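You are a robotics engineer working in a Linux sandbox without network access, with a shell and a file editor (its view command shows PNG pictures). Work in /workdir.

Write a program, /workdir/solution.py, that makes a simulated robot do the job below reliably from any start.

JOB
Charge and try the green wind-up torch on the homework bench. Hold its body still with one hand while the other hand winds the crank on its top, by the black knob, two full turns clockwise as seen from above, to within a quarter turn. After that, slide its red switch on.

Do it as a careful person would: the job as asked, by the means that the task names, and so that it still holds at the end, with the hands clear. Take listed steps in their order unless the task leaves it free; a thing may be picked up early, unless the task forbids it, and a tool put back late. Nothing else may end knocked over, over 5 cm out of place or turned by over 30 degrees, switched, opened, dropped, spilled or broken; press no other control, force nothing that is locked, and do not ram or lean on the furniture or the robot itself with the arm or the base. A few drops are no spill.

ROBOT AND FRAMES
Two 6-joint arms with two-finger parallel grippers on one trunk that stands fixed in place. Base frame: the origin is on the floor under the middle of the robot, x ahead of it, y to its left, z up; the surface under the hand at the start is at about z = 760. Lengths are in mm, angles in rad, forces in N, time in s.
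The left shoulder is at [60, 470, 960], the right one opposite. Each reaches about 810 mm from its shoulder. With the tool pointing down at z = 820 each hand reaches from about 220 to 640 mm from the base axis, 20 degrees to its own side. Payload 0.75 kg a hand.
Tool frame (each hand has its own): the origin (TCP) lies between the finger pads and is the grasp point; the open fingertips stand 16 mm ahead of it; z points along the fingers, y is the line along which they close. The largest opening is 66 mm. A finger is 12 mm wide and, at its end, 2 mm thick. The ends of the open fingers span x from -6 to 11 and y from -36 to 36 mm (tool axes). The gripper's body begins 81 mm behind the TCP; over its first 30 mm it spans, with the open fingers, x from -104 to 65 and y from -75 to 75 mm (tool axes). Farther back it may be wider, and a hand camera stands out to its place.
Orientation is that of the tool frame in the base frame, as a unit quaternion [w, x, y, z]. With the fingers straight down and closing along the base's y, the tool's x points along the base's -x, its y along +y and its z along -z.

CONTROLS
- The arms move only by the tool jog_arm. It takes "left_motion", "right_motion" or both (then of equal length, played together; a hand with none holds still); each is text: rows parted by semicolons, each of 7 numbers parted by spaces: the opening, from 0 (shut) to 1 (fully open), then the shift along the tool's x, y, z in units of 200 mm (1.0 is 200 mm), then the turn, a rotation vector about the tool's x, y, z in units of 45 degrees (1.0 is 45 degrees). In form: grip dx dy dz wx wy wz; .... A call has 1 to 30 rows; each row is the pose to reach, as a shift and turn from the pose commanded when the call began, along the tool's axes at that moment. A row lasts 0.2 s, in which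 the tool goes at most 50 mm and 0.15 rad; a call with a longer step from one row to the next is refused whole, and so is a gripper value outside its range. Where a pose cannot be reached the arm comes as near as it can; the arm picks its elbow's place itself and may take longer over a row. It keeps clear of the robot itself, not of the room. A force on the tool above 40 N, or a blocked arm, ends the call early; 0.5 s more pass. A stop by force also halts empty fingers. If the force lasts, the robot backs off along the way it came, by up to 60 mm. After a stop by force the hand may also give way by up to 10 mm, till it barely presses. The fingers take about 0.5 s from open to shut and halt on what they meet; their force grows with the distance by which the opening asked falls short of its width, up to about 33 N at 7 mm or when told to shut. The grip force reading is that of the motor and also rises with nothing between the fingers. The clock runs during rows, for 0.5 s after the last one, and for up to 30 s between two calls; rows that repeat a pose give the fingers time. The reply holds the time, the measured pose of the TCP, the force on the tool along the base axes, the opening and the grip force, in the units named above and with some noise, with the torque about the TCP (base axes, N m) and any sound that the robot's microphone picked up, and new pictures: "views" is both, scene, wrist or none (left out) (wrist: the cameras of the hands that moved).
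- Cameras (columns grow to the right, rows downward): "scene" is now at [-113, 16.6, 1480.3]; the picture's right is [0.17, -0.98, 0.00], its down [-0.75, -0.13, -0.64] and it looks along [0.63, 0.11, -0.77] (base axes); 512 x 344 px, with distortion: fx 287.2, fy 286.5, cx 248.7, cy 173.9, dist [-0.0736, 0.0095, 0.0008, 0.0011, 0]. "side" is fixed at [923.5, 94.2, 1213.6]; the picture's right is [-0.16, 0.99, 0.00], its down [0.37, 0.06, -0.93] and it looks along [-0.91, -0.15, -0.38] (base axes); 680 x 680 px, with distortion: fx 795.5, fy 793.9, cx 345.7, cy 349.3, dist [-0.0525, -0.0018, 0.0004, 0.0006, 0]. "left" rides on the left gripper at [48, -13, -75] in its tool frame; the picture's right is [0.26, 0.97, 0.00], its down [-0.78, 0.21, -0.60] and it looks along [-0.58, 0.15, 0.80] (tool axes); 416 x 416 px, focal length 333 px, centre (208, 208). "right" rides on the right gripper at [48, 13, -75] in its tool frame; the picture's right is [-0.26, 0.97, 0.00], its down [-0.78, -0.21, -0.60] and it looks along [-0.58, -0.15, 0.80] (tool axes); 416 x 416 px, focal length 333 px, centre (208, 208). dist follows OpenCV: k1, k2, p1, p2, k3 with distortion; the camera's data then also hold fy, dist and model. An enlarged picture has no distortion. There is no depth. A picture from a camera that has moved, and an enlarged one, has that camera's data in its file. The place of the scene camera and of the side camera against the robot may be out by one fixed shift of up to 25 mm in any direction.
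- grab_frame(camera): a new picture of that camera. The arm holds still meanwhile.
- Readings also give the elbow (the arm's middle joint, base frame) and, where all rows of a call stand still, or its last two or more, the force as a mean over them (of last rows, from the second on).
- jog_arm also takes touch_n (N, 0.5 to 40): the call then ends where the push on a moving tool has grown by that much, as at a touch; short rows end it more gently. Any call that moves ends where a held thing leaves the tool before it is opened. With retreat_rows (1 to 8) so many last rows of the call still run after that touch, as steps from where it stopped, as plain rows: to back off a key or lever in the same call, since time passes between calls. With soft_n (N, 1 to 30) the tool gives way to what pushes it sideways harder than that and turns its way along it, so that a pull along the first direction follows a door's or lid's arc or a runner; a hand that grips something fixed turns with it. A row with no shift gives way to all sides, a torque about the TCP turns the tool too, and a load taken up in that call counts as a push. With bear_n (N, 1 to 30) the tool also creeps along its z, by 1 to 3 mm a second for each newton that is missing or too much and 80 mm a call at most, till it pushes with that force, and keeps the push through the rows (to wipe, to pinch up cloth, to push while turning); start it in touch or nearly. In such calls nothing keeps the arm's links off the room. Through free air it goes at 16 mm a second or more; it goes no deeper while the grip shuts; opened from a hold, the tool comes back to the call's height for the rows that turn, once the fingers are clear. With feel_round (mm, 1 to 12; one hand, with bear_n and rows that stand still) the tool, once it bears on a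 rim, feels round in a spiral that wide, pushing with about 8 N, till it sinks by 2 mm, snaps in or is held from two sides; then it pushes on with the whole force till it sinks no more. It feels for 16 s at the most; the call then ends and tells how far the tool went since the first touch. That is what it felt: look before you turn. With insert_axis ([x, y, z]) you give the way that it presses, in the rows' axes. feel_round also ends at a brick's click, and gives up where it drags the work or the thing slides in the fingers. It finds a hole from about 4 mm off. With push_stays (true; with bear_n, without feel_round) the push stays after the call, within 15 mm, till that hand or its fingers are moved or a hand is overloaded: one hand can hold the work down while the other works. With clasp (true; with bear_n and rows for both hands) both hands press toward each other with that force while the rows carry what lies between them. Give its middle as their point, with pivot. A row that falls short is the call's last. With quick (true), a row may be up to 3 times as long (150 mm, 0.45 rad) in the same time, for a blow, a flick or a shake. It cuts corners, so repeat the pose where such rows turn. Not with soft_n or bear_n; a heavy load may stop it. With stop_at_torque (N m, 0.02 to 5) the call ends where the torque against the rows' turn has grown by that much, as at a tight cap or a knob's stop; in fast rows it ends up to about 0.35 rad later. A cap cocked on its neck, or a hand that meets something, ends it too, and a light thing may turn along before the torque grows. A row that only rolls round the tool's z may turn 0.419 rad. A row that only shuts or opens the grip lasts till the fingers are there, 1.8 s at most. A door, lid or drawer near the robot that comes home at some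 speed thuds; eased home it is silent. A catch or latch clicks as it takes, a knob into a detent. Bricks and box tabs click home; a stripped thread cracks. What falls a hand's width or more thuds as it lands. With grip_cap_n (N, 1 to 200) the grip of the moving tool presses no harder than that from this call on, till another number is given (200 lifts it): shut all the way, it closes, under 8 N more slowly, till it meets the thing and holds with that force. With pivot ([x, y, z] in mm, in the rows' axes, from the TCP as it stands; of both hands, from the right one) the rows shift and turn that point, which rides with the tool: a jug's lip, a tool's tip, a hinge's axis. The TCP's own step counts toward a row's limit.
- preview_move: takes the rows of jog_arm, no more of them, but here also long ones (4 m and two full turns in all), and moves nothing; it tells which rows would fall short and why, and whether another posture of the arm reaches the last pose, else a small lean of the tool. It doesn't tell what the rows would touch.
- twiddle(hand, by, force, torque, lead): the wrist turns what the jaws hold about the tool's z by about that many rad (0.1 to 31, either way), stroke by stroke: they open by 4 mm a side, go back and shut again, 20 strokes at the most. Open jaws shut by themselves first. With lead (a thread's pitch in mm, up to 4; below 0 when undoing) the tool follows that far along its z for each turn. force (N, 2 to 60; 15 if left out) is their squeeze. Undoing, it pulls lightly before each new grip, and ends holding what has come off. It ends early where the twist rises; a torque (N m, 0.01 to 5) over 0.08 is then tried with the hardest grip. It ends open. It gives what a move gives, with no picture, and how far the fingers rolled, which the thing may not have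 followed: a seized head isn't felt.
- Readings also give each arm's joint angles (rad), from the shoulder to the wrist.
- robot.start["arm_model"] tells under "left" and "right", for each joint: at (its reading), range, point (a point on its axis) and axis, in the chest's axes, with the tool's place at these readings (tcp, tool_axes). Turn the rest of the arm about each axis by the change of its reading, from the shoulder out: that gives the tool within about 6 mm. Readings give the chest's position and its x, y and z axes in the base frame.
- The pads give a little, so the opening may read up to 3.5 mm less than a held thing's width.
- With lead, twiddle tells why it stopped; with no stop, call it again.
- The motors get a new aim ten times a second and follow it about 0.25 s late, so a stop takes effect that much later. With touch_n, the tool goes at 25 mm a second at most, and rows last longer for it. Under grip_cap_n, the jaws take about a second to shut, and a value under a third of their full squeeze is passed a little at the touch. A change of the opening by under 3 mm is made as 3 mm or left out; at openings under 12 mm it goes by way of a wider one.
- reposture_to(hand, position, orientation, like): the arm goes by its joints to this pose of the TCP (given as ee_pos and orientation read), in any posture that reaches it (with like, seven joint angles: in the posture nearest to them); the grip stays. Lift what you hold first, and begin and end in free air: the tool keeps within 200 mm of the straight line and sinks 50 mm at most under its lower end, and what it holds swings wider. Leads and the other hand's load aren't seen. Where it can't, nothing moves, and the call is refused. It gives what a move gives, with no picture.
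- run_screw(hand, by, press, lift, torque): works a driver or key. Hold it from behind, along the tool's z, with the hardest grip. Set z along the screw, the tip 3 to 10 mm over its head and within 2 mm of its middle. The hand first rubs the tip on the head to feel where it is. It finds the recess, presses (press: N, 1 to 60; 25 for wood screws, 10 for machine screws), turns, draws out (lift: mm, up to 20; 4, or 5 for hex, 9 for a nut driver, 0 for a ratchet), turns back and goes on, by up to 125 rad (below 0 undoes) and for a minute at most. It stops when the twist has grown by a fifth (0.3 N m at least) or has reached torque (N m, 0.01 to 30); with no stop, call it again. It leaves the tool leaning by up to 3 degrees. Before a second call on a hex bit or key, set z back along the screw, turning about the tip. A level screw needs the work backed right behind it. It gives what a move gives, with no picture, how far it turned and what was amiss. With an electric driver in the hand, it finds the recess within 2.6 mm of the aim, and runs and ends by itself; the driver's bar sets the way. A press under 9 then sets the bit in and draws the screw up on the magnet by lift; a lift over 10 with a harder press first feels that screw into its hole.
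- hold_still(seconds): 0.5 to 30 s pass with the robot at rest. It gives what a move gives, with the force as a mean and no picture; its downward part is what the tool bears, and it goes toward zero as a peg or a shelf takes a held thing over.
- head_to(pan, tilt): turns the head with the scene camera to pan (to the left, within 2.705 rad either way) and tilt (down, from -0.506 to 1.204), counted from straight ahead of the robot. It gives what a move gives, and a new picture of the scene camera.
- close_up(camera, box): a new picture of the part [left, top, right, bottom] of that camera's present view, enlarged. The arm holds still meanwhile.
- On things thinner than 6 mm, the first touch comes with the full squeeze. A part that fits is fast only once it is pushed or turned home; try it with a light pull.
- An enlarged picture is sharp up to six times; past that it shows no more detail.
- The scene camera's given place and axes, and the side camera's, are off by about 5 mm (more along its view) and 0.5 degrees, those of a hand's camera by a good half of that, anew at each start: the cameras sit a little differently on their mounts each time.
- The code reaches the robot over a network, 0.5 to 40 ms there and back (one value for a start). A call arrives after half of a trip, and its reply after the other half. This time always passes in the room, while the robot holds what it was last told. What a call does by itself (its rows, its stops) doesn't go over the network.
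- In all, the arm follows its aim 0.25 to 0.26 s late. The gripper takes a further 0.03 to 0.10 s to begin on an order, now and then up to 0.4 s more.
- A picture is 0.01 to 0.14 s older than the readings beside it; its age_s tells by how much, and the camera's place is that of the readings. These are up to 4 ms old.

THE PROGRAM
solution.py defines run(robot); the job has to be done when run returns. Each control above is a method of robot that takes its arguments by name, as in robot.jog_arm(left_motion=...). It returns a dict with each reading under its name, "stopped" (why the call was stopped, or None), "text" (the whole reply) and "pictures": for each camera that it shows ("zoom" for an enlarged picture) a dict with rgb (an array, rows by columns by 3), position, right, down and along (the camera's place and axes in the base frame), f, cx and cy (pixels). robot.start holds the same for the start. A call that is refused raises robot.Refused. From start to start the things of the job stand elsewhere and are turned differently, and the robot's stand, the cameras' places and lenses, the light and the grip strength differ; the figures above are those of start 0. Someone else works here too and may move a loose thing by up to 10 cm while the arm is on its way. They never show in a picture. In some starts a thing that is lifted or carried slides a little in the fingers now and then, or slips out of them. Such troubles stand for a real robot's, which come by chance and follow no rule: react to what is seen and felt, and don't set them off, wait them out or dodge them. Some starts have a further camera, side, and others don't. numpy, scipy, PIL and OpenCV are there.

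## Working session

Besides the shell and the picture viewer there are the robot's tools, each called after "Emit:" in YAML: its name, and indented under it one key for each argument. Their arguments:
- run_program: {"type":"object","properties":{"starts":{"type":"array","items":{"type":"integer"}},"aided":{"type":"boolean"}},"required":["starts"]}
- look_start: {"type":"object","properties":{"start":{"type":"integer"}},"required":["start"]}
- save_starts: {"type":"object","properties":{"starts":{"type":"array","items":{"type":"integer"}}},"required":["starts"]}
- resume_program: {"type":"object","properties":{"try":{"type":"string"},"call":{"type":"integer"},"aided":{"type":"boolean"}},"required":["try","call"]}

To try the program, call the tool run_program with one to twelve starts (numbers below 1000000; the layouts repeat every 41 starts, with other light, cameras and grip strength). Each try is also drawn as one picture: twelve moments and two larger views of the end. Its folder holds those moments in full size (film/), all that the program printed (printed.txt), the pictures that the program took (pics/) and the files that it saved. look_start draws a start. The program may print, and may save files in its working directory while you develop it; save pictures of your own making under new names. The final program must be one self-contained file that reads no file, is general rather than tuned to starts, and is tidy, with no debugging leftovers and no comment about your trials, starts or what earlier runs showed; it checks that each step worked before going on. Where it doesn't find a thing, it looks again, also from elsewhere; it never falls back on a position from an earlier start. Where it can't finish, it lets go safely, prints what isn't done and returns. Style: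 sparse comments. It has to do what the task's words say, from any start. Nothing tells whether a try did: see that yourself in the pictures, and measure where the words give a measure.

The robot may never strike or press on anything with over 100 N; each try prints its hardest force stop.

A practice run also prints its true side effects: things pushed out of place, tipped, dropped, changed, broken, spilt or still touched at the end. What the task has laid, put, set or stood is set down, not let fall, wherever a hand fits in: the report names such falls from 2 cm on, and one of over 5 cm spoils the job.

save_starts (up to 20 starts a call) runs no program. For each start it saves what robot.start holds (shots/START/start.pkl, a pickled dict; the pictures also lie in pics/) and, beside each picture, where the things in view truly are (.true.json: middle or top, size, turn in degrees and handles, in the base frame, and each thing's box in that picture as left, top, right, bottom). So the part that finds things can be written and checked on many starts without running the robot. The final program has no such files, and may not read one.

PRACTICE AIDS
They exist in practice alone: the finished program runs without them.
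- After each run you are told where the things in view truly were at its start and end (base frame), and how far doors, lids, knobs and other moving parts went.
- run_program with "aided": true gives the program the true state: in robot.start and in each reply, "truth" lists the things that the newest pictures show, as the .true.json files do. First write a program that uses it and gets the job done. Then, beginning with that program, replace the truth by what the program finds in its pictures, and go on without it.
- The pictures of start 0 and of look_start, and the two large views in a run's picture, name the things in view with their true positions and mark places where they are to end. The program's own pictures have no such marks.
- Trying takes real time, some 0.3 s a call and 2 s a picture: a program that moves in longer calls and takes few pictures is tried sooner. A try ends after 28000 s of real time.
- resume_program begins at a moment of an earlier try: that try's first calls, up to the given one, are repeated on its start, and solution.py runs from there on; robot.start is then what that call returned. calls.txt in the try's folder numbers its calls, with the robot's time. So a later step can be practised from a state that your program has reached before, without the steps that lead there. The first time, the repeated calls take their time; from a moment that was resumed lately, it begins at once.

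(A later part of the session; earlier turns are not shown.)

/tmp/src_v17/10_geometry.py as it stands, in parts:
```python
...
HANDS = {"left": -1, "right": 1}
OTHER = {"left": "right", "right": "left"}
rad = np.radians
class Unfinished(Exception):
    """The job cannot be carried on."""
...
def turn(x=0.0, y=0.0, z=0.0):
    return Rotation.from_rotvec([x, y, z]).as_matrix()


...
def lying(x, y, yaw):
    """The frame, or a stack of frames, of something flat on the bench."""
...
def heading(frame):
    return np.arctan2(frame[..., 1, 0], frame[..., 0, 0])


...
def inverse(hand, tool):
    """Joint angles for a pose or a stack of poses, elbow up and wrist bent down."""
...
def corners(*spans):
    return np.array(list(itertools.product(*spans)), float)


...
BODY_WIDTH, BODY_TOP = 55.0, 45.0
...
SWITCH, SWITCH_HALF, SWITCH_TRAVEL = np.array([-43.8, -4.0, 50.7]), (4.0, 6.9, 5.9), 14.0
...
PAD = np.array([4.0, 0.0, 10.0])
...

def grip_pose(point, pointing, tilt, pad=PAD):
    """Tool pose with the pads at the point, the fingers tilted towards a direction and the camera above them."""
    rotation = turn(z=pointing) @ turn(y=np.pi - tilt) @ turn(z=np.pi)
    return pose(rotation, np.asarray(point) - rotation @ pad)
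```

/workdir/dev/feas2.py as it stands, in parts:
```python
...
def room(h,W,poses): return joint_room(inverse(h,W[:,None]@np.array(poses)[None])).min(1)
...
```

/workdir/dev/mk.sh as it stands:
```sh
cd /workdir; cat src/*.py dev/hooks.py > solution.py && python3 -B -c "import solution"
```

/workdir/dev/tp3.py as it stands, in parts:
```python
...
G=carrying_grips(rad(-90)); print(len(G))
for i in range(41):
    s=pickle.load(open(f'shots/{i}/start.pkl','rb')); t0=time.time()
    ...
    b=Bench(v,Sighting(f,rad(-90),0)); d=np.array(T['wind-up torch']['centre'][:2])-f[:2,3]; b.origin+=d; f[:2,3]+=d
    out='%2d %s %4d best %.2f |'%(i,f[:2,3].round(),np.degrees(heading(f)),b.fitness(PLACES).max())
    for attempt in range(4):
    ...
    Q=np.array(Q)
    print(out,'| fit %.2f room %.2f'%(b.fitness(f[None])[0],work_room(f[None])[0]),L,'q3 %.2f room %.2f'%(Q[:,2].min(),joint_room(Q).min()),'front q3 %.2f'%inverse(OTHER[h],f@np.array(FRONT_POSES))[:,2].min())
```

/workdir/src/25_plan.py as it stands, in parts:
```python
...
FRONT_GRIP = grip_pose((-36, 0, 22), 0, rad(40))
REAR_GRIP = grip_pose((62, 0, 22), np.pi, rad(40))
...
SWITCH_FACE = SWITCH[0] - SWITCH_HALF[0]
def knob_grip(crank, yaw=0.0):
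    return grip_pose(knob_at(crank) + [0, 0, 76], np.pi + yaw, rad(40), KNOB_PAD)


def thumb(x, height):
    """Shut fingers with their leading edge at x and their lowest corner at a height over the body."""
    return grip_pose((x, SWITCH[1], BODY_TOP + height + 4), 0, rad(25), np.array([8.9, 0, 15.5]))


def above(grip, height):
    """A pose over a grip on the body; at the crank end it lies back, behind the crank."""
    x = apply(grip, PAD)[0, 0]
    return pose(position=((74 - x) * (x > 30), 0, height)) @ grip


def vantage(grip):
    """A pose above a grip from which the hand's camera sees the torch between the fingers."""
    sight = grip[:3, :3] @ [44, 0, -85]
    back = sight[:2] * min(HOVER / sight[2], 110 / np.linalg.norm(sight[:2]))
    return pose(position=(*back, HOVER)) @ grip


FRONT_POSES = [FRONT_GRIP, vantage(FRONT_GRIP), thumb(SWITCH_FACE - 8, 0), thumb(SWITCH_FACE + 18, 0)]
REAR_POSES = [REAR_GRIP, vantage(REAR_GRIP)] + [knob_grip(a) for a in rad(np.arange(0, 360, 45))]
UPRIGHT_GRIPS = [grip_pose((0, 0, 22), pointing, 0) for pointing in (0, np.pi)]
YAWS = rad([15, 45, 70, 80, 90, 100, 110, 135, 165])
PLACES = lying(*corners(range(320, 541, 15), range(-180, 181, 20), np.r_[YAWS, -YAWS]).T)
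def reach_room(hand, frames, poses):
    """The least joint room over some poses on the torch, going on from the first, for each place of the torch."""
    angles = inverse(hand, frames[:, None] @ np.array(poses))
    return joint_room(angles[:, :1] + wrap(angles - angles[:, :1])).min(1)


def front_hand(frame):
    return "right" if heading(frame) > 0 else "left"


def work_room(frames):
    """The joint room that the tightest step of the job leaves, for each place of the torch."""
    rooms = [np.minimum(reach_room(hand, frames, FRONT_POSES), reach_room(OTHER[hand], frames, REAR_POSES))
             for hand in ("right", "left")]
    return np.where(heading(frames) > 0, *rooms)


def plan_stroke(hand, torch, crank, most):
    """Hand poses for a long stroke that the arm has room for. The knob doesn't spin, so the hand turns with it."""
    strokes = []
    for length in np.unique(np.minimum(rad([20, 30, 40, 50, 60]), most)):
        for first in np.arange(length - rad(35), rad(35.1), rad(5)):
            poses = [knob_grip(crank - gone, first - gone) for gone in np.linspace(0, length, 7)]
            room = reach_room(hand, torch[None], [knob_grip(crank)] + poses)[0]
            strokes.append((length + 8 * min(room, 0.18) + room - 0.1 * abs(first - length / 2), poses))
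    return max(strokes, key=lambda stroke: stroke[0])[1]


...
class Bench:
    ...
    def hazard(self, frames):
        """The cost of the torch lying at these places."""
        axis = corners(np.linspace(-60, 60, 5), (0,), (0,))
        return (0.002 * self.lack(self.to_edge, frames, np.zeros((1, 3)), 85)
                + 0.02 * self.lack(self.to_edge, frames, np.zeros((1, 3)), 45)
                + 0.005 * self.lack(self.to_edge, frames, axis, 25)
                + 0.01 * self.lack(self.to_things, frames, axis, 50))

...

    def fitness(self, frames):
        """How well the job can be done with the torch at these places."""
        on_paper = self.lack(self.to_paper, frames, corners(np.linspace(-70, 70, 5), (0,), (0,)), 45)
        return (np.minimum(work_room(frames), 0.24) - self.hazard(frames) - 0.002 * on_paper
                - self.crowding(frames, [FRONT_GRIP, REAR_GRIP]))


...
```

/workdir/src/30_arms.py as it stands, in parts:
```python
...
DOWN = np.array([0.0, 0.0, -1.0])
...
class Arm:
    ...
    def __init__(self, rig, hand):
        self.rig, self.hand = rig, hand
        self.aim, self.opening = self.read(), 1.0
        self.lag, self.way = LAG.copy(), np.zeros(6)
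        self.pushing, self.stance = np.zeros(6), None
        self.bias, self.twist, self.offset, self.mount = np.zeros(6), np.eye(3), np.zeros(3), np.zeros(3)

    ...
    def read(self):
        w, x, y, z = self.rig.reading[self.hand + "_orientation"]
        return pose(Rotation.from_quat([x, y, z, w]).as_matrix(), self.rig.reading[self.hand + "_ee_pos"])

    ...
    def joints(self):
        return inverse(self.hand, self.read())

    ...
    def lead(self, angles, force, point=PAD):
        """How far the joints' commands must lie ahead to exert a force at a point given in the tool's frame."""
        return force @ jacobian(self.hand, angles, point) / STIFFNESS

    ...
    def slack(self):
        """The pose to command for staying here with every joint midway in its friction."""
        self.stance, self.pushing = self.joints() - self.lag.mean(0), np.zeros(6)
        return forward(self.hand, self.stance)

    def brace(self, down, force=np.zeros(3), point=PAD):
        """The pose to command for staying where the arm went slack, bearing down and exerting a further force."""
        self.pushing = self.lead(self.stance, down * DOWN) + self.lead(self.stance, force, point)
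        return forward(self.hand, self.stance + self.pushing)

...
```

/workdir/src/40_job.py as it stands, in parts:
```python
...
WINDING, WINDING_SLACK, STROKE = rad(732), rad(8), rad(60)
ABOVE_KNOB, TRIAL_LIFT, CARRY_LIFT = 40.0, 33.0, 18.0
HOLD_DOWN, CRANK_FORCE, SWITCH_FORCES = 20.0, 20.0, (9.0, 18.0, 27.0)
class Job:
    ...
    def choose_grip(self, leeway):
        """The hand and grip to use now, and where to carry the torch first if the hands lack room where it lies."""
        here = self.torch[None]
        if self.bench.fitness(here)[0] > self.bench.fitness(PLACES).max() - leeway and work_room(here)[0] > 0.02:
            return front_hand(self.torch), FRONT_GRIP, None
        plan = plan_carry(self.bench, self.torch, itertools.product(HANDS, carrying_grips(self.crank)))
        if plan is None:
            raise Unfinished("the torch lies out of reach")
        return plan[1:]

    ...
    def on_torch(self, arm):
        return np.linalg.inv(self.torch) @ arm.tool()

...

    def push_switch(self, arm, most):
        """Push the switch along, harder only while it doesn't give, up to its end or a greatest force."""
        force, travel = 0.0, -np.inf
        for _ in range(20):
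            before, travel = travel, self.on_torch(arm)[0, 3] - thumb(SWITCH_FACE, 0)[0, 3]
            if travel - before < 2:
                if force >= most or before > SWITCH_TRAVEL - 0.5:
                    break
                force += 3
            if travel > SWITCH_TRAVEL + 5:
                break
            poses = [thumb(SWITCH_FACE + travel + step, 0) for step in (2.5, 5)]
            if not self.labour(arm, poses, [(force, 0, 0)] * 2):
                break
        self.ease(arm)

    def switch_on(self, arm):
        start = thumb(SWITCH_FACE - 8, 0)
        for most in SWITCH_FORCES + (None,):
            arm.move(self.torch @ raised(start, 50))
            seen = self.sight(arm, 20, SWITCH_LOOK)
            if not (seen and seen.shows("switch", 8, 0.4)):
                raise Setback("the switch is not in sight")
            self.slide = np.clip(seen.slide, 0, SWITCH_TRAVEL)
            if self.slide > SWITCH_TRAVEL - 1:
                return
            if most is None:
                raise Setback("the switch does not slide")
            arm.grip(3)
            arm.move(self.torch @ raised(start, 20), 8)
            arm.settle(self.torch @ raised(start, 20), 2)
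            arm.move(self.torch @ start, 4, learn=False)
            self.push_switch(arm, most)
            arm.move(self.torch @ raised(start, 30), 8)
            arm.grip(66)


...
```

```bash
cd /workdir && cp -r src /tmp/src_v18 && python3 - <<'EOF'
def sub(p,a,b):
    s=open(p).read(); assert s.count(a)==1,(p,a,s.count(a)); open(p,'w').write(s.replace(a,b))
g='src/10_geometry.py'; pl='src/25_plan.py'; ar='src/30_arms.py'; jb='src/40_job.py'
sub(g,'def grip_pose(point, pointing, tilt, pad=PAD):','def grip_pose(point, pointing, tilt, pad=PAD, roll=0.0):')
sub(g,'''    """Tool pose with the pads at the point, the fingers tilted towards a direction and the camera above them."""
    rotation = turn(z=pointing) @ turn(y=np.pi - tilt) @ turn(z=np.pi)''','''    """Tool pose with the pads at the point and the fingers tilted towards a direction; unrolled, the camera is on top."""
    rotation = turn(z=pointing) @ turn(y=np.pi - tilt) @ turn(z=np.pi + roll)''')
s=open(pl).read()
sub(pl,s[s.index('def thumb('):s.index('def above(')],'''def thumb(side, travel, height=0.0):
    """Shut fingers, one behind the other, with their tip at the switch and at a height over the body."""
    tip = SWITCH_FACE + travel - 3, SWITCH[1], BODY_TOP + height + 2
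    return grip_pose(tip, 0, rad(40), np.array([4.0, 0, 15.5]), side * np.pi / 2)


''')
s=open(pl).read()
sub(pl,s[s.index('FRONT_POSES ='):s.index('UPRIGHT_GRIPS')],'''# The steps of each hand; each step lists the ways of doing it, and each way the poses that it needs.
THUMB_WAYS = {side: [thumb(side, -8, 50), thumb(side, SWITCH_TRAVEL + 4)] for side in (-1, 1)}
FRONT_STEPS = [[[FRONT_GRIP, vantage(FRONT_GRIP)]], THUMB_WAYS.values()]
REAR_STEPS = [[[REAR_GRIP, vantage(REAR_GRIP)]]] + [
    [[knob_grip(crank, yaw - rad(20)), knob_grip(crank, yaw + rad(20))] for yaw in rad([-15, 0, 15])]
    for crank in rad(np.arange(0, 360, 60))]
''')
sub(pl,'YAWS = rad([15, 45, 70, 80, 90, 100, 110, 135, 165])','YAWS = rad([15, 45, 60, 70, 80, 90, 100, 110, 120, 135, 165])')
sub(pl,'''    rooms = [np.minimum(reach_room(hand, frames, FRONT_POSES), reach_room(OTHER[hand], frames, REAR_POSES))
             for hand in ("right", "left")]
    return np.where(heading(frames) > 0, *rooms)
''','''    def room(hand, steps):
        return np.min([np.max([reach_room(hand, frames, way) for way in step], 0) for step in steps], 0)

    rooms = [np.minimum(room(hand, FRONT_STEPS), room(OTHER[hand], REAR_STEPS)) for hand in ("right", "left")]
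    return np.where(heading(frames) > 0, *rooms)
''')
sub(pl,'[knob_grip(crank)] + poses)[0]','poses)[0]')
sub(pl,'np.zeros((1, 3)), 45)','np.zeros((1, 3)), 62)')
sub(ar,'''        self.pushing, self.stance = np.zeros(6), None
''','''        self.pushing, self.stance, self.spot = np.zeros(6), None, None
''')
sub(ar,'''        self.stance, self.pushing = self.joints() - self.lag.mean(0), np.zeros(6)
''','''        self.stance, self.spot, self.pushing = self.joints() - self.lag.mean(0), self.read()[:3, 3], np.zeros(6)
''')
sub(ar,'''        self.pushing = self.lead(self.stance, down * DOWN) + self.lead(self.stance, force, point)
''','''        drift = (self.read()[:3, 3] - self.spot) * [1, 1, 0]
        back = -drift * 1.5 / max(1, np.linalg.norm(drift) / 4)
        self.pushing = self.lead(self.stance, down * DOWN + back) + self.lead(self.stance, force, point)
''')
s=open(jb).read()
sub(jb,'def push_switch(self, arm, most):','def push_switch(self, arm, side, most):')
sub(jb,'self.on_torch(arm)[0, 3] - thumb(SWITCH_FACE, 0)[0, 3]','self.on_torch(arm)[0, 3] - thumb(side, 0)[0, 3]')
sub(jb,'thumb(SWITCH_FACE + travel + step, 0)','thumb(side, travel + step)')
sub(jb,'''        start = thumb(SWITCH_FACE - 8, 0)
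''','''        side = max(THUMB_WAYS, key=lambda s: reach_room(arm.hand, self.torch[None], [FRONT_GRIP] + THUMB_WAYS[s])[0] + 0.001*s*HANDS[arm.hand])
        start = thumb(side, -6)
''')
sub(jb,'self.push_switch(arm, most)','self.push_switch(arm, side, most)')
sub(jb,'''        if self.bench.fitness(here)[0] > self.bench.fitness(PLACES).max() - leeway and work_room(here)[0] > 0.02:
            return front_hand(self.torch), FRONT_GRIP, None
''','''        fitness = self.bench.fitness(PLACES)
        if self.bench.fitness(here)[0] > fitness.max() - leeway and work_room(here)[0] > LEAST_ROOM:
            return front_hand(self.torch), FRONT_GRIP, None
        if work_room(PLACES[[fitness.argmax()]])[0] < LEAST_ROOM:
            raise Unfinished("the bench has no free place that both hands reach")
''')
sub(jb,'ABOVE_KNOB, TRIAL_LIFT, CARRY_LIFT = 40.0, 33.0, 18.0','ABOVE_KNOB, TRIAL_LIFT, CARRY_LIFT, LEAST_ROOM = 40.0, 33.0, 18.0, 0.02')
sub('dev/hooks.py','thumb(SWITCH_FACE, 0)','thumb(1 if self.on_torch(arm)[1, 0] * thumb(1, 0)[1, 0] > 0 else -1, 0)')
sub('dev/tp3.py',"""'front q3 %.2f'%inverse(OTHER[h],f@np.array(FRONT_POSES))[:,2].min()""","""'front q3 %.2f'%inverse(OTHER[h],f@FRONT_GRIP)[2], [reach_room(OTHER[h],f[None],[FRONT_GRIP]+THUMB_WAYS[k])[0].round(2).item() for k in (-1,1)], inverse(OTHER[h],f@FRONT_GRIP)[5].round(1)""")
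sub('dev/tp3.py',"'| fit %.2f room %.2f'%(b.fitness(f[None])[0],work_room(f[None])[0]),L,","'| fit %.2f room %.2f'%(b.fitness(f[None])[0],work_room(f[None])[0]),len(L),min(L),")
EOF
sh dev/mk.sh; time python3 dev/tp3.py 2>&1 | cut -c1-200
```

```text
58
 0 [385. -29.] -164 best 0.24 | r x-15 t0 q3 0.94 ->[410. -60.] -90 | fit 0.24 room 0.24 8 40 q3 1.16 room 0.18 front q3 1.40 [-0.28, 0.31] -1.7
 1 [436.  60.]   78 best 0.24 | | fit 0.19 room 0.19 7 50 q3 1.04 room 0.20 front q3 1.42 [0.21, -0.45] 1.9
 2 [525. -38.] -114 best 0.24 | r x43 t40 q3 1.54 ->[410. -60.] -90 | fit 0.24 room 0.24 8 40 q3 1.16 room 0.18 front q3 1.40 [-0.28, 0.31] -1.7
 3 [393. -39.]  150 best 0.24 | r x0 t10 q3 1.04 ->[380.  20.] 90 | fit 0.22 room 0.22 9 40 q3 1.18 room 0.18 front q3 1.66 [0.27, -0.18] 1.4
 4 [426.  59.] -136 best 0.24 | l x0 t10 q3 1.05 ->[410. 100.] 90 | fit 0.24 room 0.25 8 50 q3 1.31 room 0.17 front q3 1.21 [0.25, -0.38] 1.8
 5 [ 379. -461.]  -40 best 0.07 | r x-15 t0 q3 2.25 ->[ 470. -160.] -70 | fit 0.02 room 0.03 7 40 q3 0.99 room 0.18 front q3 0.74 [-0.92, 0.03] -2.6
 6 [454. -70.]  -46 best 0.24 | r x0 t10 q3 0.94 ->[ 440. -100.] -80 | fit 0.24 room 0.24 7 60 q3 1.04 room 0.20 front q3 1.20 [-0.53, 0.25] -2.0
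 7 [405.  78.]  150 best 0.24 | l x-15 t0 q3 1.13 ->[440. 100.] 80 | fit 0.24 room 0.24 7 60 q3 1.04 room 0.20 front q3 1.20 [0.24, -0.53] 2.0
 8 [537. -41.] -120 best 0.24 | r x50 t30 q3 1.43 ->[ 440. -100.] -80 | fit 0.24 room 0.24 7 60 q3 1.04 room 0.20 front q3 1.20 [-0.53, 0.25] -2.0
 9 [536.  18.]  -90 best 0.20 | l x-15 t45 q3 1.01 ->[470. -80.] -80 | fit 0.20 room 0.20 7 40 q3 1.04 room 0.18 front q3 1.16 [-0.49, 0.24] -2.0
10 [431. 159.]   29 best 0.22 | l x0 t10 q3 1.55 ->[440. 140.] 70 | fit 0.17 room 0.19 7 50 q3 1.04 room 0.20 front q3 1.06 [0.19, -0.86] 2.6
11 [ 427. -112.]   -2 best 0.24 | r x-15 t0 q3 1.36 ->[ 425. -120.] -80 | fit 0.24 room 0.24 7 60 q3 1.14 room 0.23 front q3 1.16 [-0.59, 0.24] -2.1
12 [350.  23.]   90 best 0.24 | | fit 0.18 room 0.18 10 40 q3 1.34 room 0.18 front q3 1.75 [0.23, -0.17] 1.4
13 [372. 129.]  164 best 0.24 | l x0 t10 q3 1.41 ->[380. 120.] 90 | fit 0.24 room 0.26 8 50 q3 1.50 room 0.18 front q3 1.24 [0.26, -0.43] 1.9
14 [383. -64.]  146 best 0.24 | r x-15 t0 q3 1.26 ->[380. -80.] -90 | fit 0.24 room 0.25 8 40 q3 1.40 room 0.17 front q3 1.43 [-0.32, 0.27] -1.7
15 [490.  69.] -107 best 0.24 | l x-15 t40 q3 1.12 ->[440. -60.] -90 | fit 0.22 room 0.22 7 50 q3 0.96 room 0.16 front q3 1.27 [-0.3, 0.28] -1.7
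16 [513. -25.]  -36 best 0.20 | l x-15 t-30 q3 1.00 ->[455. -40.] -90 | fit 0.18 room 0.20 8 50 q3 0.97 room 0.16 front q3 1.28 [-0.27, 0.29] -1.7
17 [455. -44.]   27 best 0.24 | r x-15 t-10 q3 1.16 ->[ 425. -120.] -80 | fit 0.24 room 0.24 7 60 q3 1.14 room 0.23 front q3 1.16 [-0.59, 0.24] -2.1
18 [466. 100.]  152 best 0.24 | l x-15 t0 q3 0.90 ->[440. 100.] 80 | fit 0.24 room 0.24 7 60 q3 1.04 room 0.20 front q3 1.20 [0.24, -0.53] 2.0
19 [362. -27.]  115 best 0.24 | r x0 t30 q3 1.44 ->[395.  40.] 90 | fit 0.24 room 0.25 9 40 q3 1.18 room 0.19 front q3 1.54 [0.29, -0.23] 1.5
20 [425. -83.]  -73 best 0.24 | l x0 t40 q3 1.19 ->[410. -60.] -90 | fit 0.21 room 0.24 8 40 q3 1.16 room 0.18 front q3 1.40 [-0.28, 0.31] -1.7
21 [454.   9.]  -48 best 0.24 | l x-15 t-20 q3 1.25 ->[410.   0.] -90 | fit 0.18 room 0.18 8 40 q3 0.98 room 0.17 front q3 1.62 [-0.15, 0.31] -1.4
22 [453. 130.] -126 best 0.21 | l x-15 t0 q3 1.28 ->[455. 120.] 70 | fit 0.20 room 0.21 7 50 q3 0.97 room 0.17 front q3 1.11 [0.21, -0.8] 2.4
23 [508. -29.] -102 best 0.12 | r x43 t40 q3 1.46 ->[500. -80.] -80 | fit 0.12 room 0.15 9 30 q3 0.99 room 0.17 front q3 0.99 [-0.51, 0.15] -2.0
24 [337. 132.]   54 best 0.24 | l x-15 t0 q3 1.70 ->[425. 120.] 80 | fit 0.24 room 0.24 7 60 q3 1.14 room 0.23 front q3 1.16 [0.23, -0.58] 2.1
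25 [454.  41.]  -42 best 0.24 | l x0 t-20 q3 1.30 ->[380.   0.] -90 | fit 0.22 room 0.22 9 40 q3 1.09 room 0.18 front q3 1.73 [-0.13, 0.27] -1.3
26 [390.  18.] -111 best 0.24 | l x-15 t45 q3 1.43 ->[440. -60.] -90 | fit 0.22 room 0.22 7 50 q3 0.96 room 0.16 front q3 1.27 [-0.3, 0.28] -1.7
27 [499. 227.]  -57 best 0.24 | l x-15 t0 q3 1.44 ->[425. 120.] 80 | fit 0.24 room 0.24 7 60 q3 1.14 room 0.23 front q3 1.16 [0.23, -0.58] 2.1
28 [431.  80.]  -92 best 0.24 | l x0 t40 q3 1.65 ->[410. -60.] -90 | fit 0.24 room 0.24 8 40 q3 1.16 room 0.18 front q3 1.40 [-0.28, 0.31] -1.7
29 [488. 254.]  -32 best 0.23 | l x-15 t0 q3 1.56 ->[410. 120.] 80 | fit 0.23 room 0.23 7 60 q3 1.22 room 0.21 front q3 1.23 [0.23, -0.58] 2.1
30 [388.  -7.] -134 best 0.24 | l x0 t40 q3 0.91 ->[395. -40.] -90 | fit 0.24 room 0.25 8 40 q3 1.17 room 0.17 front q3 1.54 [-0.23, 0.29] -1.5
31 [525. -27.]  -14 best 0.21 | l x-15 t-40 q3 0.95 ->[470. -80.] -80 | fit 0.20 room 0.20 7 40 q3 1.04 room 0.18 front q3 1.16 [-0.49, 0.24] -2.0
32 [443. -64.]  -62 best 0.24 | r x43 t40 q3 1.21 ->[ 440. -100.] -80 | fit 0.24 room 0.24 7 60 q3 1.04 room 0.20 front q3 1.20 [-0.53, 0.25] -2.0
33 [437. -50.] -149 best 0.24 | r x43 t45 q3 1.96 ->[ 440. -100.] -165 r x-15 t0 q3 1.08 ->[425. -80.] -90 | fit 0.22 room 0.24 8 50 q3 1.14 room 0.17 front q3 1.24 [-0.34, 0.27] -1.8
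34 [387.  89.]  -22 best 0.24 | l x0 t20 q3 1.73 ->[365. 160.] 45 | fit 0.23 room 0.23 7 60 q3 1.05 room 0.20 front q3 1.14 [-0.65, 0.23] -2.2
35 [ 429. -107.]  176 best 0.24 | r x-15 t0 q3 1.20 ->[ 410. -100.] -90 | fit 0.24 room 0.26 8 50 q3 1.29 room 0.17 front q3 1.21 [-0.38, 0.26] -1.8
36 [437. 112.]   -4 best 0.24 | l x-15 t0 q3 1.32 ->[425. 120.] 80 | fit 0.24 room 0.24 7 60 q3 1.14 room 0.23 front q3 1.16 [0.23, -0.58] 2.1
37 [392.  22.]   57 best 0.24 | r x-15 t-20 q3 1.33 ->[380.  20.] 90 | fit 0.22 room 0.22 9 40 q3 1.18 room 0.18 front q3 1.66 [0.27, -0.18] 1.4
38 [406. -10.]  -92 best 0.20 | l x-15 t45 q3 1.55 ->[485.   0.] -90 | fit 0.14 room 0.14 9 30 q3 0.97 room 0.17 front q3 1.28 [-0.21, 0.29] -1.6
39 [523. -66.]  180 best 0.24 | r x43 t40 q3 1.44 ->[ 440. -100.] 165 r x-15 t0 q3 1.13 ->[410. -80.] -90 | fit 0.23 room 0.27 8 50 q3 1.23 room 0.18 front q3 1.31 [-0.33, 0.3] -1.7
40 [416. -43.]   96 best 0.24 | r x0 t40 q3 1.56 ->[380.  80.] 90 | fit 0.24 room 0.25 8 40 q3 1.40 room 0.18 front q3 1.43 [0.27, -0.32] 1.7
real	1m9.043s
user	1m7.139s
sys	0m1.685s
```

```bash
cd /workdir && python3 - <<'EOF'
def sub(p,a,b):
    s=open(p).read(); assert s.count(a)==1,(p,a,s.count(a)); open(p,'w').write(s.replace(a,b))
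g='src/10_geometry.py'; pl='src/25_plan.py'; ar='src/30_arms.py'; jb='src/40_job.py'
sub(pl,'yaw - rad(20)), knob_grip(crank, yaw + rad(20))] for yaw in rad([-15, 0, 15])]','yaw - rad(10)), knob_grip(crank, yaw + rad(10))] for yaw in rad([-10, 10])]')
sub(pl,'for crank in rad(np.arange(0, 360, 60))]','for crank in rad(np.arange(0, 360, 45))]')
sub(pl,'''YAWS = rad([15, 45, 60, 70, 80, 90, 100, 110, 120, 135, 165])
PLACES = lying(*corners(range(320, 541, 15), range(-180, 181, 20), np.r_[YAWS, -YAWS]).T)
''','')
sub(pl,'''def plan_stroke(''','''YAWS = rad([15, 45, 60, 70, 80, 90, 100, 110, 120, 135, 165])
PLACES = lying(*corners(range(330, 531, 10), range(-180, 181, 15), np.r_[YAWS, -YAWS]).T)
PLACE_ROOMS = work_room(PLACES)


def plan_stroke(''')
sub(pl,'''    def fitness(self, frames):
        """How well the job can be done with the torch at these places."""''','''    def fitness(self, frames=PLACES, rooms=PLACE_ROOMS):
        """How well the job can be done with the torch at these places."""''')
sub(pl,'''        return (np.minimum(work_room(frames), 0.24) - self.hazard(frames) - 0.002 * on_paper
''','''        return (np.minimum(rooms, 0.24) + 2 * np.minimum(rooms - 0.15, 0) - self.hazard(frames) - 0.002 * on_paper
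''')
sub(pl,'bench.fitness(PLACES)','bench.fitness()')
sub(jb,'''        here = self.torch[None]
        fitness = self.bench.fitness(PLACES)
        if self.bench.fitness(here)[0] > fitness.max() - leeway and work_room(here)[0] > LEAST_ROOM:
''','''        fitness, room = self.bench.fitness(), work_room(self.torch[None])
        if room[0] > LEAST_ROOM and self.bench.fitness(self.torch[None], room)[0] > fitness.max() - leeway:
''')
sub(jb,'work_room(PLACES[[fitness.argmax()]])[0] < LEAST_ROOM','PLACE_ROOMS[fitness.argmax()] < LEAST_ROOM')
s=open('dev/tp3.py').read().replace('b.fitness(PLACES)','b.fitness()').replace('b.fitness(f[None])','b.fitness(f[None],work_room(f[None]))').replace('for i in range(41):','for i in (map(int,sys.argv[1:]) if sys.argv[1:] else range(41)):')
open('dev/tp3.py','w').write(s)
EOF
sh dev/mk.sh; time python3 dev/tp3.py 2>&1 | cut -c1-200
```

```text
58
 0 [385. -29.] -164 best 0.24 | r x-15 t0 q3 0.94 ->[440. -75.] -90 | fit 0.24 room 0.25 7 50 q3 1.02 room 0.18 front q3 1.20 [-0.34, 0.25] -1.8
 1 [436.  60.]   78 best 0.24 | | fit 0.21 room 0.21 7 50 q3 1.04 room 0.20 front q3 1.42 [0.21, -0.45] 1.9
 2 [525. -38.] -114 best 0.24 | r x43 t40 q3 1.54 ->[450. -30.] -100 | fit 0.24 room 0.25 9 40 q3 1.00 room 0.17 front q3 1.18 [-0.17, 0.25] -1.5
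 3 [393. -39.]  150 best 0.24 | r x-15 t0 q3 1.07 ->[380. -30.] 90 | fit 0.24 room 0.26 9 40 q3 1.02 room 0.17 front q3 1.82 [0.28, -0.07] 1.2
 4 [426.  59.] -136 best 0.24 | l x0 t20 q3 1.04 ->[420. -15.] -90 | fit 0.24 room 0.25 8 40 q3 1.00 room 0.17 front q3 1.53 [-0.19, 0.32] -1.5
 5 [ 379. -461.]  -40 best 0.03 | r x-15 t0 q3 2.25 ->[ 470. -135.] -70 | fit -0.03 room 0.13 8 40 q3 1.02 room 0.19 front q3 0.94 [-0.85, 0.13] -2.5
 6 [454. -70.]  -46 best 0.24 | r x0 t10 q3 0.94 ->[440. -90.] -80 | fit 0.24 room 0.25 7 60 q3 1.03 room 0.19 front q3 1.25 [-0.5, 0.25] -2.0
 7 [405.  78.]  150 best 0.24 | l x-15 t0 q3 1.13 ->[430. 105.] 80 | fit 0.24 room 0.25 7 60 q3 1.06 room 0.21 front q3 1.22 [0.25, -0.54] 2.1
 8 [537. -41.] -120 best 0.24 | r x50 t30 q3 1.43 ->[450. -30.] -100 | fit 0.24 room 0.25 9 40 q3 1.00 room 0.17 front q3 1.18 [-0.17, 0.25] -1.5
 9 [536.  18.]  -90 best 0.24 | l x-15 t45 q3 1.01 ->[480. -30.] -90 | fit 0.24 room 0.24 9 40 q3 1.02 room 0.17 front q3 1.19 [-0.26, 0.25] -1.7
10 [431. 159.]   29 best 0.24 | l x-15 t0 q3 1.50 ->[450. 135.] 70 | fit 0.18 room 0.18 7 50 q3 0.99 room 0.17 front q3 1.05 [0.18, -0.84] 2.5
11 [ 427. -112.]   -2 best 0.24 | r x-15 t0 q3 1.36 ->[ 420. -120.] -80 | fit 0.24 room 0.24 7 60 q3 1.18 room 0.22 front q3 1.18 [-0.59, 0.24] -2.1
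12 [350.  23.]   90 best 0.24 | | fit 0.23 room 0.23 10 40 q3 1.34 room 0.18 front q3 1.75 [0.23, -0.17] 1.4
13 [372. 129.]  164 best 0.24 | l x0 t10 q3 1.41 ->[370. 135.] 90 | fit 0.24 room 0.24 8 50 q3 1.60 room 0.17 front q3 1.20 [0.24, -0.46] 2.0
14 [383. -64.]  146 best 0.24 | r x0 t10 q3 1.25 ->[370. -45.] 90 | fit 0.24 room 0.25 9 40 q3 0.99 room 0.18 front q3 1.90 [0.28, -0.03] 1.1
15 [490.  69.] -107 best 0.24 | l x-15 t40 q3 1.12 ->[450. -15.] -100 | fit 0.24 room 0.24 9 40 q3 0.98 room 0.16 front q3 1.24 [-0.14, 0.27] -1.5
16 [513. -25.]  -36 best 0.24 | l x-15 t-30 q3 1.00 ->[460. -45.] -80 | fit 0.24 room 0.25 7 40 q3 0.96 room 0.16 front q3 1.36 [-0.39, 0.26] -1.8
17 [455. -44.]   27 best 0.24 | r x-15 t-20 q3 1.37 ->[410.   0.] 90 | fit 0.24 room 0.25 8 40 q3 1.00 room 0.17 front q3 1.62 [0.31, -0.15] 1.4
18 [466. 100.]  152 best 0.24 | l x-15 t0 q3 0.90 ->[420.  90.] 90 | fit 0.24 room 0.25 7 50 q3 1.21 room 0.17 front q3 1.22 [0.25, -0.36] 1.8
19 [362. -27.]  115 best 0.24 | r x0 t20 q3 1.38 ->[380. -30.] 90 | fit 0.24 room 0.26 9 40 q3 1.02 room 0.17 front q3 1.82 [0.28, -0.07] 1.2
20 [425. -83.]  -73 best 0.24 | l x0 t40 q3 1.19 ->[450. -45.] -80 | fit 0.24 room 0.25 7 50 q3 0.97 room 0.17 front q3 1.41 [-0.38, 0.25] -1.8
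21 [454.   9.]  -48 best 0.24 | l x-15 t-20 q3 1.25 ->[410.   0.] -90 | fit 0.24 room 0.25 8 40 q3 0.98 room 0.17 front q3 1.62 [-0.15, 0.31] -1.4
22 [453. 130.] -126 best 0.21 | l x-15 t40 q3 1.21 ->[440.  15.] -100 | fit 0.18 room 0.23 9 40 q3 0.96 room 0.17 front q3 1.40 [-0.08, 0.34] -1.4
23 [508. -29.] -102 best 0.13 | r x43 t40 q3 1.46 ->[500. -75.] -80 | fit 0.13 room 0.17 9 30 q3 0.97 room 0.17 front q3 1.02 [-0.49, 0.17] -2.0
24 [337. 132.]   54 best 0.24 | l x-15 t0 q3 1.70 ->[420. 120.] 80 | fit 0.24 room 0.24 7 60 q3 1.18 room 0.22 front q3 1.18 [0.24, -0.58] 2.1
25 [454.  41.]  -42 best 0.24 | l x0 t-20 q3 1.30 ->[400.  15.] -90 | fit 0.24 room 0.24 9 40 q3 0.97 room 0.17 front q3 1.70 [-0.11, 0.3] -1.3
26 [390.  18.] -111 best 0.24 | l x0 t40 q3 1.39 ->[430. -30.] -90 | fit 0.24 room 0.25 8 50 q3 1.00 room 0.18 front q3 1.43 [-0.23, 0.34] -1.6
27 [499. 227.]  -57 best 0.24 | l x-15 t45 q3 2.04 ->[420. -15.] -90 | fit 0.24 room 0.25 8 40 q3 1.00 room 0.17 front q3 1.53 [-0.19, 0.32] -1.5
28 [431.  80.]  -92 best 0.24 | | fit 0.17 room 0.17 13 20 q3 0.96 room 0.16 front q3 1.74 [-0.0, 0.38] -1.2
29 [488. 254.]  -32 best 0.24 | l x-15 t0 q3 1.56 ->[400. 105.] 90 | fit 0.24 room 0.25 8 50 q3 1.36 room 0.18 front q3 1.23 [0.25, -0.39] 1.8
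30 [388.  -7.] -134 best 0.24 | l x0 t40 q3 0.91 ->[390.   0.] -90 | fit 0.24 room 0.28 9 40 q3 1.03 room 0.19 front q3 1.69 [-0.14, 0.28] -1.4
31 [525. -27.]  -14 best 0.24 | l x-15 t-40 q3 0.95 ->[470. -75.] -80 | fit 0.24 room 0.25 7 40 q3 1.02 room 0.18 front q3 1.19 [-0.47, 0.25] -2.0
32 [443. -64.]  -62 best 0.24 | r x43 t40 q3 1.21 ->[450. -60.] -80 | fit 0.24 room 0.25 7 50 q3 0.97 room 0.17 front q3 1.35 [-0.42, 0.25] -1.9
33 [437. -50.] -149 best 0.24 | r x43 t45 q3 1.96 ->[420.  75.] -165 l x-15 t0 q3 1.10 ->[420.  90.] 90 | fit 0.24 room 0.25 7 50 q3 1.21 room 0.17 front q3 1.22 [0.25, -0.36] 1.8
34 [387.  89.]  -22 best 0.24 | l x-15 t0 q3 1.43 ->[370.  45.] -90 | fit 0.24 room 0.25 9 40 q3 1.03 room 0.18 front q3 1.90 [-0.03, 0.28] -1.1
35 [ 429. -107.]  176 best 0.24 | r x-15 t0 q3 1.20 ->[ 430. -105.] -80 | fit 0.24 room 0.25 7 60 q3 1.06 room 0.21 front q3 1.22 [-0.55, 0.25] -2.1
36 [437. 112.]   -4 best 0.24 | l x-15 t0 q3 1.32 ->[420. 120.] 80 | fit 0.24 room 0.24 7 60 q3 1.18 room 0.22 front q3 1.18 [0.24, -0.58] 2.1
37 [392.  22.]   57 best 0.24 | r x-15 t-20 q3 1.33 ->[390.  15.] 90 | fit 0.24 room 0.28 9 40 q3 1.10 room 0.17 front q3 1.64 [0.28, -0.17] 1.4
38 [406. -10.]  -92 best 0.24 | l x-15 t45 q3 1.55 ->[490.   0.] -90 | fit 0.18 room 0.18 10 30 q3 1.01 room 0.18 front q3 1.26 [-0.21, 0.28] -1.6
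39 [523. -66.]  180 best 0.24 | r x43 t40 q3 1.44 ->[ 450. -105.] 165 r x-15 t0 q3 1.10 ->[430. -90.] -90 | fit 0.24 room 0.24 7 50 q3 1.14 room 0.17 front q3 1.17 [-0.37, 0.24] -1.8
40 [416. -43.]   96 best 0.24 | | fit 0.20 room 0.20 9 40 q3 0.96 room 0.16 front q3 1.65 [0.4, -0.04] 1.3
real	0m57.925s
user	0m53.790s
sys	0m4.182s
```

```bash
cd /workdir && python3 - <<'EOF'
def sub(p,a,b):
    s=open(p).read(); assert s.count(a)==1,(p,a,s.count(a)); open(p,'w').write(s.replace(a,b))
g='src/10_geometry.py'; pl='src/25_plan.py'; ar='src/30_arms.py'; jb='src/40_job.py'
s=open(pl).read()
sub(pl,s[s.index('THUMB_WAYS ='):s.index('REAR_STEPS =')],'''FRONT_WAYS = {side: [FRONT_GRIP, vantage(FRONT_GRIP), thumb(side, -6, 50), thumb(side, SWITCH_TRAVEL + 4)]
              for side in (-1, 1)}
FRONT_STEPS = [FRONT_WAYS.values()]
''')
s=open(jb).read()
sub(jb,s[s.index('        side = max(THUMB'):s.index('        start = thumb(side')],'''        side = max(FRONT_WAYS, key=lambda side: reach_room(arm.hand, self.torch[None], FRONT_WAYS[side])[0])
''')
s=open('dev/tp3.py').read().replace('[FRONT_GRIP]+THUMB_WAYS[k]','FRONT_WAYS[k]'); open('dev/tp3.py','w').write(s)
EOF
sh dev/mk.sh
```

```text
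(no output)
```

Emit:
run_program:
  starts: [5,16,31,1]
  aided: true

```text
start 5: the program ran to its end; ended at 335 s after 263 calls; force stops 9, the hardest at 40 N; side effects: torch was pushed out of place; torch switch is still touched; picture: runs/038_start5/film.png
truly, at the start (base frame, mm): wind-up torch middle [379.0, -461.0, 782.0], turned -39.0 degrees; torch crank middle [394.0, -503.0, 823.0], turned to 0.0 degrees (shut 0.0, open 360.0); wind-up torch switch middle [342.0, -437.0, 811.0], slid to 0.0 (shut 0.0, open 14.0); rubber stamp middle [371.0, -569.0, 794.0], turned -130.0 degrees; reading award middle [127.0, -552.0, 760.0], its own corners [[2.0, -578.0, 760.0], [110.0, -679.0, 760.0], [253.0, -525.0, 760.0], [145.0, -424.0, 760.0]], 100% lying open
truly, at the end (base frame, mm): wind-up torch middle [428.0, -73.0, 808.0], turned -72.0 degrees; torch crank middle [423.0, -114.0, 848.0], turned to 732.0 degrees (shut 0.0, open 360.0); wind-up torch switch middle [419.0, -47.0, 839.0], slid to 13.2 (shut 0.0, open 14.0); bench left drawer middle [663.0, -148.0, 647.0], slid to 0.0 (shut 0.0, open 328.0); rubber stamp middle [371.0, -569.0, 794.0], turned -130.0 degrees; battery tester key middle [727.0, -199.0, 779.0], slid to -0.0 (shut 0.0, open 2.0); battery tester middle [764.0, -191.0, 775.0], turned -135.0 degrees; reading award middle [127.0, -552.0, 760.0], its own corners [[2.0, -578.0, 760.0], [110.0, -679.0, 760.0], [253.0, -525.0, 760.0], [145.0, -424.0, 760.0]], 100% lying open; red ink pad middle [421.0, -640.0, 766.0], turned -135.0 degrees; calculator plus key middle [839.0, -92.0, 776.0], slid to -0.0 (shut 0.0, open 2.0); sums worksheet middle [658.0, -375.0, 760.0], its own corners [[636.0, -248.0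, 760.0], [531.0, -353.0, 760.0], [680.0, -501.0, 760.0], [784.0, -397.0, 760.0]], 100% lying open; calculator equals key middle [856.0, -73.0, 776.0], slid to -0.0 (shut 0.0, open 2.0)
truly, parts that move: torch crank turns from 0 (shut) to 360 (open) degrees: 0 at the start, -0.2 to 732 on the way, 732 at the end; wind-up torch switch slides from 0 (shut) to 14 (open) mm: 0 at the start, 0 to 14 on the way, 13.2 at the end; bench right drawer slides from 0 (shut) to 328 (open) mm: 0 at the start, 0 to 0 on the way, 0 at the end; label maker power key slides from 0 (shut) to 2 (open) mm: -0 at the start, -0 to -0 on the way, -0 at the end; label maker delete key slides from 0 (shut) to 2 (open) mm: -0 at the start, -0 to -0 on the way, -0 at the end; label maker u key slides from 0 (shut) to 2 (open) mm: -0 at the start, -0 to -0 on the way, -0 at the end; label maker print key slides from 0 (shut) to 2 (open) mm: -0 at the start, -0 to -0 on the way, -0 at the end; label maker y key slides from 0 (shut) to 2 (open) mm: -0 at the start, -0 to -0 on the way, -0 at the end
18 !! NOSIGHT

start 16: the program ran to its end; ended at 849 s after 609 calls; force stops 2, the hardest at 40 N; side effects: none; picture: runs/038_start16/film.png
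truly, at the start (base frame, mm): wind-up torch middle [513.0, -25.0, 782.0], turned -39.0 degrees; torch crank middle [529.0, -67.0, 823.0], turned to 0.0 degrees (shut 0.0, open 360.0); wind-up torch switch middle [477.0, 0.0, 811.0], slid to 0.0 (shut 0.0, open 14.0); reading award middle [480.0, -350.0, 760.0], its own corners [[410.0, -458.0, 760.0], [558.0, -452.0, 760.0], [550.0, -243.0, 760.0], [402.0, -248.0, 760.0]], 100% lying open
truly, at the end (base frame, mm): wind-up torch middle [445.0, 6.0, 782.0], turned -83.0 degrees; torch crank middle [427.0, -28.0, 823.0], turned to 735.1 degrees (shut 0.0, open 360.0); wind-up torch switch middle [436.0, 47.0, 811.0], slid to 2.0 (shut 0.0, open 14.0); reading award middle [480.0, -350.0, 760.0], its own corners [[410.0, -458.0, 760.0], [558.0, -452.0, 760.0], [550.0, -243.0, 760.0], [402.0, -248.0, 760.0]], 100% lying open
truly, parts that move: torch crank turns from 0 (shut) to 360 (open) degrees: 0 at the start, -1.8 to 735.1 on the way, 735.1 at the end; wind-up torch switch slides from 0 (shut) to 14 (open) mm: 0 at the start, 0 to 14 on the way, 2 at the end; battery tester key slides from 0 (shut) to 2 (open) mm: -0 at the start, -0 to -0 on the way, -0 at the end; bench left drawer slides from 0 (shut) to 328 (open) mm: 0 at the start, 0 to 0 on the way, 0 at the end; bench right drawer slides from 0 (shut) to 328 (open) mm: 0 at the start, 0 to 0 on the way, 0 at the end
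19 !! NOSIGHT
46 !! NOSIGHT
448 !! NOSIGHT
449 !! SETBACK switch_on the switch is not in sight
578 !! NOSIGHT
579 !! SETBACK switch_on the switch is not in sight
726 !! NOSIGHT
727 !! SETBACK switch_on the switch is not in sight
751 !! NOSIGHT
767 !! NOSIGHT
891 !! NOSIGHT
892 !! SETBACK switch_on the switch is not in sight
912 !! NOSIGHT
922 !! NOSIGHT
932 !! NOSIGHT
942 !! NOSIGHT
952 !! NOSIGHT
962 !! NOSIGHT
972 !! NOSIGHT
982 !! NOSIGHT
992 !! NOSIGHT
1002 !! NOSIGHT
1003 Not done: the switch is not on (the torch could not be taken hold of).

start 31: the program ran to its end; ended at 335 s after 262 calls; force stops 1, the hardest at 40 N; side effects: none; picture: runs/038_start31/film.png
truly, at the start (base frame, mm): wind-up torch middle [525.0, -27.0, 782.0], turned -15.0 degrees; torch crank middle [556.0, -59.0, 823.0], turned to 0.0 degrees (shut 0.0, open 360.0); wind-up torch switch middle [482.0, -19.0, 811.0], slid to 0.0 (shut 0.0, open 14.0); reading award middle [480.0, -400.0, 760.0], its own corners [[410.0, -508.0, 760.0], [558.0, -502.0, 760.0], [550.0, -292.0, 760.0], [402.0, -298.0, 760.0]], 100% lying open; rubber stamp middle [665.0, -240.0, 794.0], turned -85.0 degrees; reading log pad middle [720.0, -395.0, 764.0], turned -92.0 degrees; red ink pad middle [750.0, -255.0, 766.0], turned -90.0 degrees; bench right drawer middle [573.0, -404.0, 647.0], slid to 0.0 (shut 0.0, open 328.0); battery tester key middle [655.0, 273.0, 779.0], slid to -0.0 (shut 0.0, open 2.0); big pink eraser middle [665.0, -535.0, 769.0], turned -82.0 degrees
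truly, at the end (base frame, mm): wind-up torch middle [464.0, -78.0, 782.0], turned -83.0 degrees; torch crank middle [445.0, -115.0, 823.0], turned to 731.1 degrees (shut 0.0, open 360.0); wind-up torch switch middle [456.0, -49.0, 811.0], slid to 14.0 (shut 0.0, open 14.0); reading award middle [480.0, -400.0, 760.0], its own corners [[410.0, -508.0, 760.0], [558.0, -502.0, 760.0], [550.0, -292.0, 760.0], [402.0, -298.0, 760.0]], 100% lying open
truly, parts that move: torch crank turns from 0 (shut) to 360 (open) degrees: 0 at the start, -1 to 731.1 on the way, 731.1 at the end; wind-up torch switch slides from 0 (shut) to 14 (open) mm: 0 at the start, 0 to 14 on the way, 14 at the end; bench right drawer slides from 0 (shut) to 328 (open) mm: 0 at the start, 0 to 0 on the way, 0 at the end; battery tester key slides from 0 (shut) to 2 (open) mm: -0 at the start, -0 to -0 on the way, -0 at the end; bench left drawer slides from 0 (shut) to 328 (open) mm: 0 at the start, 0 to 0 on the way, 0 at the end; label maker power key slides from 0 (shut) to 2 (open) mm: -0 at the start, -0 to -0 on the way, -0 at the end

start 1: the program ran to its end; ended at 784 s after 569 calls; force stops 10, the hardest at 40 N; side effects: none; picture: runs/038_start1/film.png
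truly, at the start (base frame, mm): wind-up torch middle [436.0, 60.0, 782.0], turned 81.0 degrees; torch crank middle [465.0, 94.0, 823.0], turned to 0.0 degrees (shut 0.0, open 360.0); wind-up torch switch middle [433.0, 16.0, 811.0], slid to 0.0 (shut 0.0, open 14.0); battery tester key middle [555.0, 323.0, 779.0], slid to -0.0 (shut 0.0, open 2.0); reading award middle [380.0, -350.0, 760.0], its own corners [[310.0, -458.0, 760.0], [458.0, -452.0, 760.0], [450.0, -243.0, 760.0], [302.0, -248.0, 760.0]], 100% lying open; rubber stamp middle [565.0, -190.0, 794.0], turned -85.0 degrees; sums worksheet middle [630.0, 150.0, 760.0], its own corners [[525.0, 224.0, 760.0], [525.0, 76.0, 760.0], [735.0, 76.0, 760.0], [735.0, 224.0, 760.0]], 100% lying open; battery tester middle [575.0, 355.0, 775.0], turned -90.0 degrees
truly, at the end (base frame, mm): wind-up torch middle [383.0, -21.0, 782.0], turned 81.0 degrees; torch crank middle [410.0, 9.0, 823.0], turned to 730.6 degrees (shut 0.0, open 360.0); wind-up torch switch middle [380.0, -60.0, 811.0], slid to 4.7 (shut 0.0, open 14.0); reading award middle [380.0, -350.0, 760.0], its own corners [[310.0, -458.0, 760.0], [458.0, -452.0, 760.0], [450.0, -243.0, 760.0], [302.0, -248.0, 760.0]], 100% lying open; battery tester key middle [555.0, 323.0, 779.0], slid to -0.0 (shut 0.0, open 2.0); calculator plus key middle [558.0, 478.0, 776.0], slid to -0.0 (shut 0.0, open 2.0); calculator equals key middle [557.0, 504.0, 776.0], slid to -0.0 (shut 0.0, open 2.0); battery tester middle [575.0, 355.0, 775.0], turned -90.0 degrees; calculator zero key middle [556.0, 530.0, 776.0], slid to -0.0 (shut 0.0, open 2.0); calculator minus key middle [584.0, 479.0, 776.0], slid to -0.0 (shut 0.0, open 2.0); calculator clear key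 middle [554.0, 556.0, 776.0], slid to -0.0 (shut 0.0, open 2.0); big pink eraser middle [565.0, -485.0, 769.0], turned -82.0 degrees; calculator three key middle [583.0, 505.0, 776.0], slid to -0.0 (shut 0.0, open 2.0)
truly, parts that move: torch crank turns from 0 (shut) to 360 (open) degrees: 0 at the start, -0.5 to 731.2 on the way, 730.6 at the end; wind-up torch switch slides from 0 (shut) to 14 (open) mm: 0 at the start, 0 to 14 on the way, 4.7 at the end; battery tester key slides from 0 (shut) to 2 (open) mm: -0 at the start, -0 to -0 on the way, -0 at the end; calculator plus key slides from 0 (shut) to 2 (open) mm: -0 at the start, -0 to -0 on the way, -0 at the end; calculator equals key slides from 0 (shut) to 2 (open) mm: -0 at the start, -0 to -0 on the way, -0 at the end; calculator zero key slides from 0 (shut) to 2 (open) mm: -0 at the start, -0 to -0 on the way, -0 at the end; calculator minus key slides from 0 (shut) to 2 (open) mm: -0 at the start, -0 to -0 on the way, -0 at the end; calculator clear key slides from 0 (shut) to 2 (open) mm: -0 at the start, -0 to -0 on the way, -0 at the end
323 !! NOSIGHT
324 !! SETBACK switch_on the switch is not in sight
426 !! NOSIGHT
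427 !! SETBACK switch_on the switch is not in sight
567 !! NOSIGHT
568 !! SETBACK switch_on the switch is not in sight
691 !! NOSIGHT
692 !! SETBACK switch_on the switch is not in sight
825 !! NOSIGHT
826 !! SETBACK switch_on the switch is not in sight
846 !! NOSIGHT
856 !! NOSIGHT
866 !! NOSIGHT
876 !! NOSIGHT
886 !! NOSIGHT
896 !! NOSIGHT
906 !! NOSIGHT
916 !! NOSIGHT
926 !! NOSIGHT
936 !! NOSIGHT
937 Not done: the switch is not on (the torch could not be taken hold of).
```

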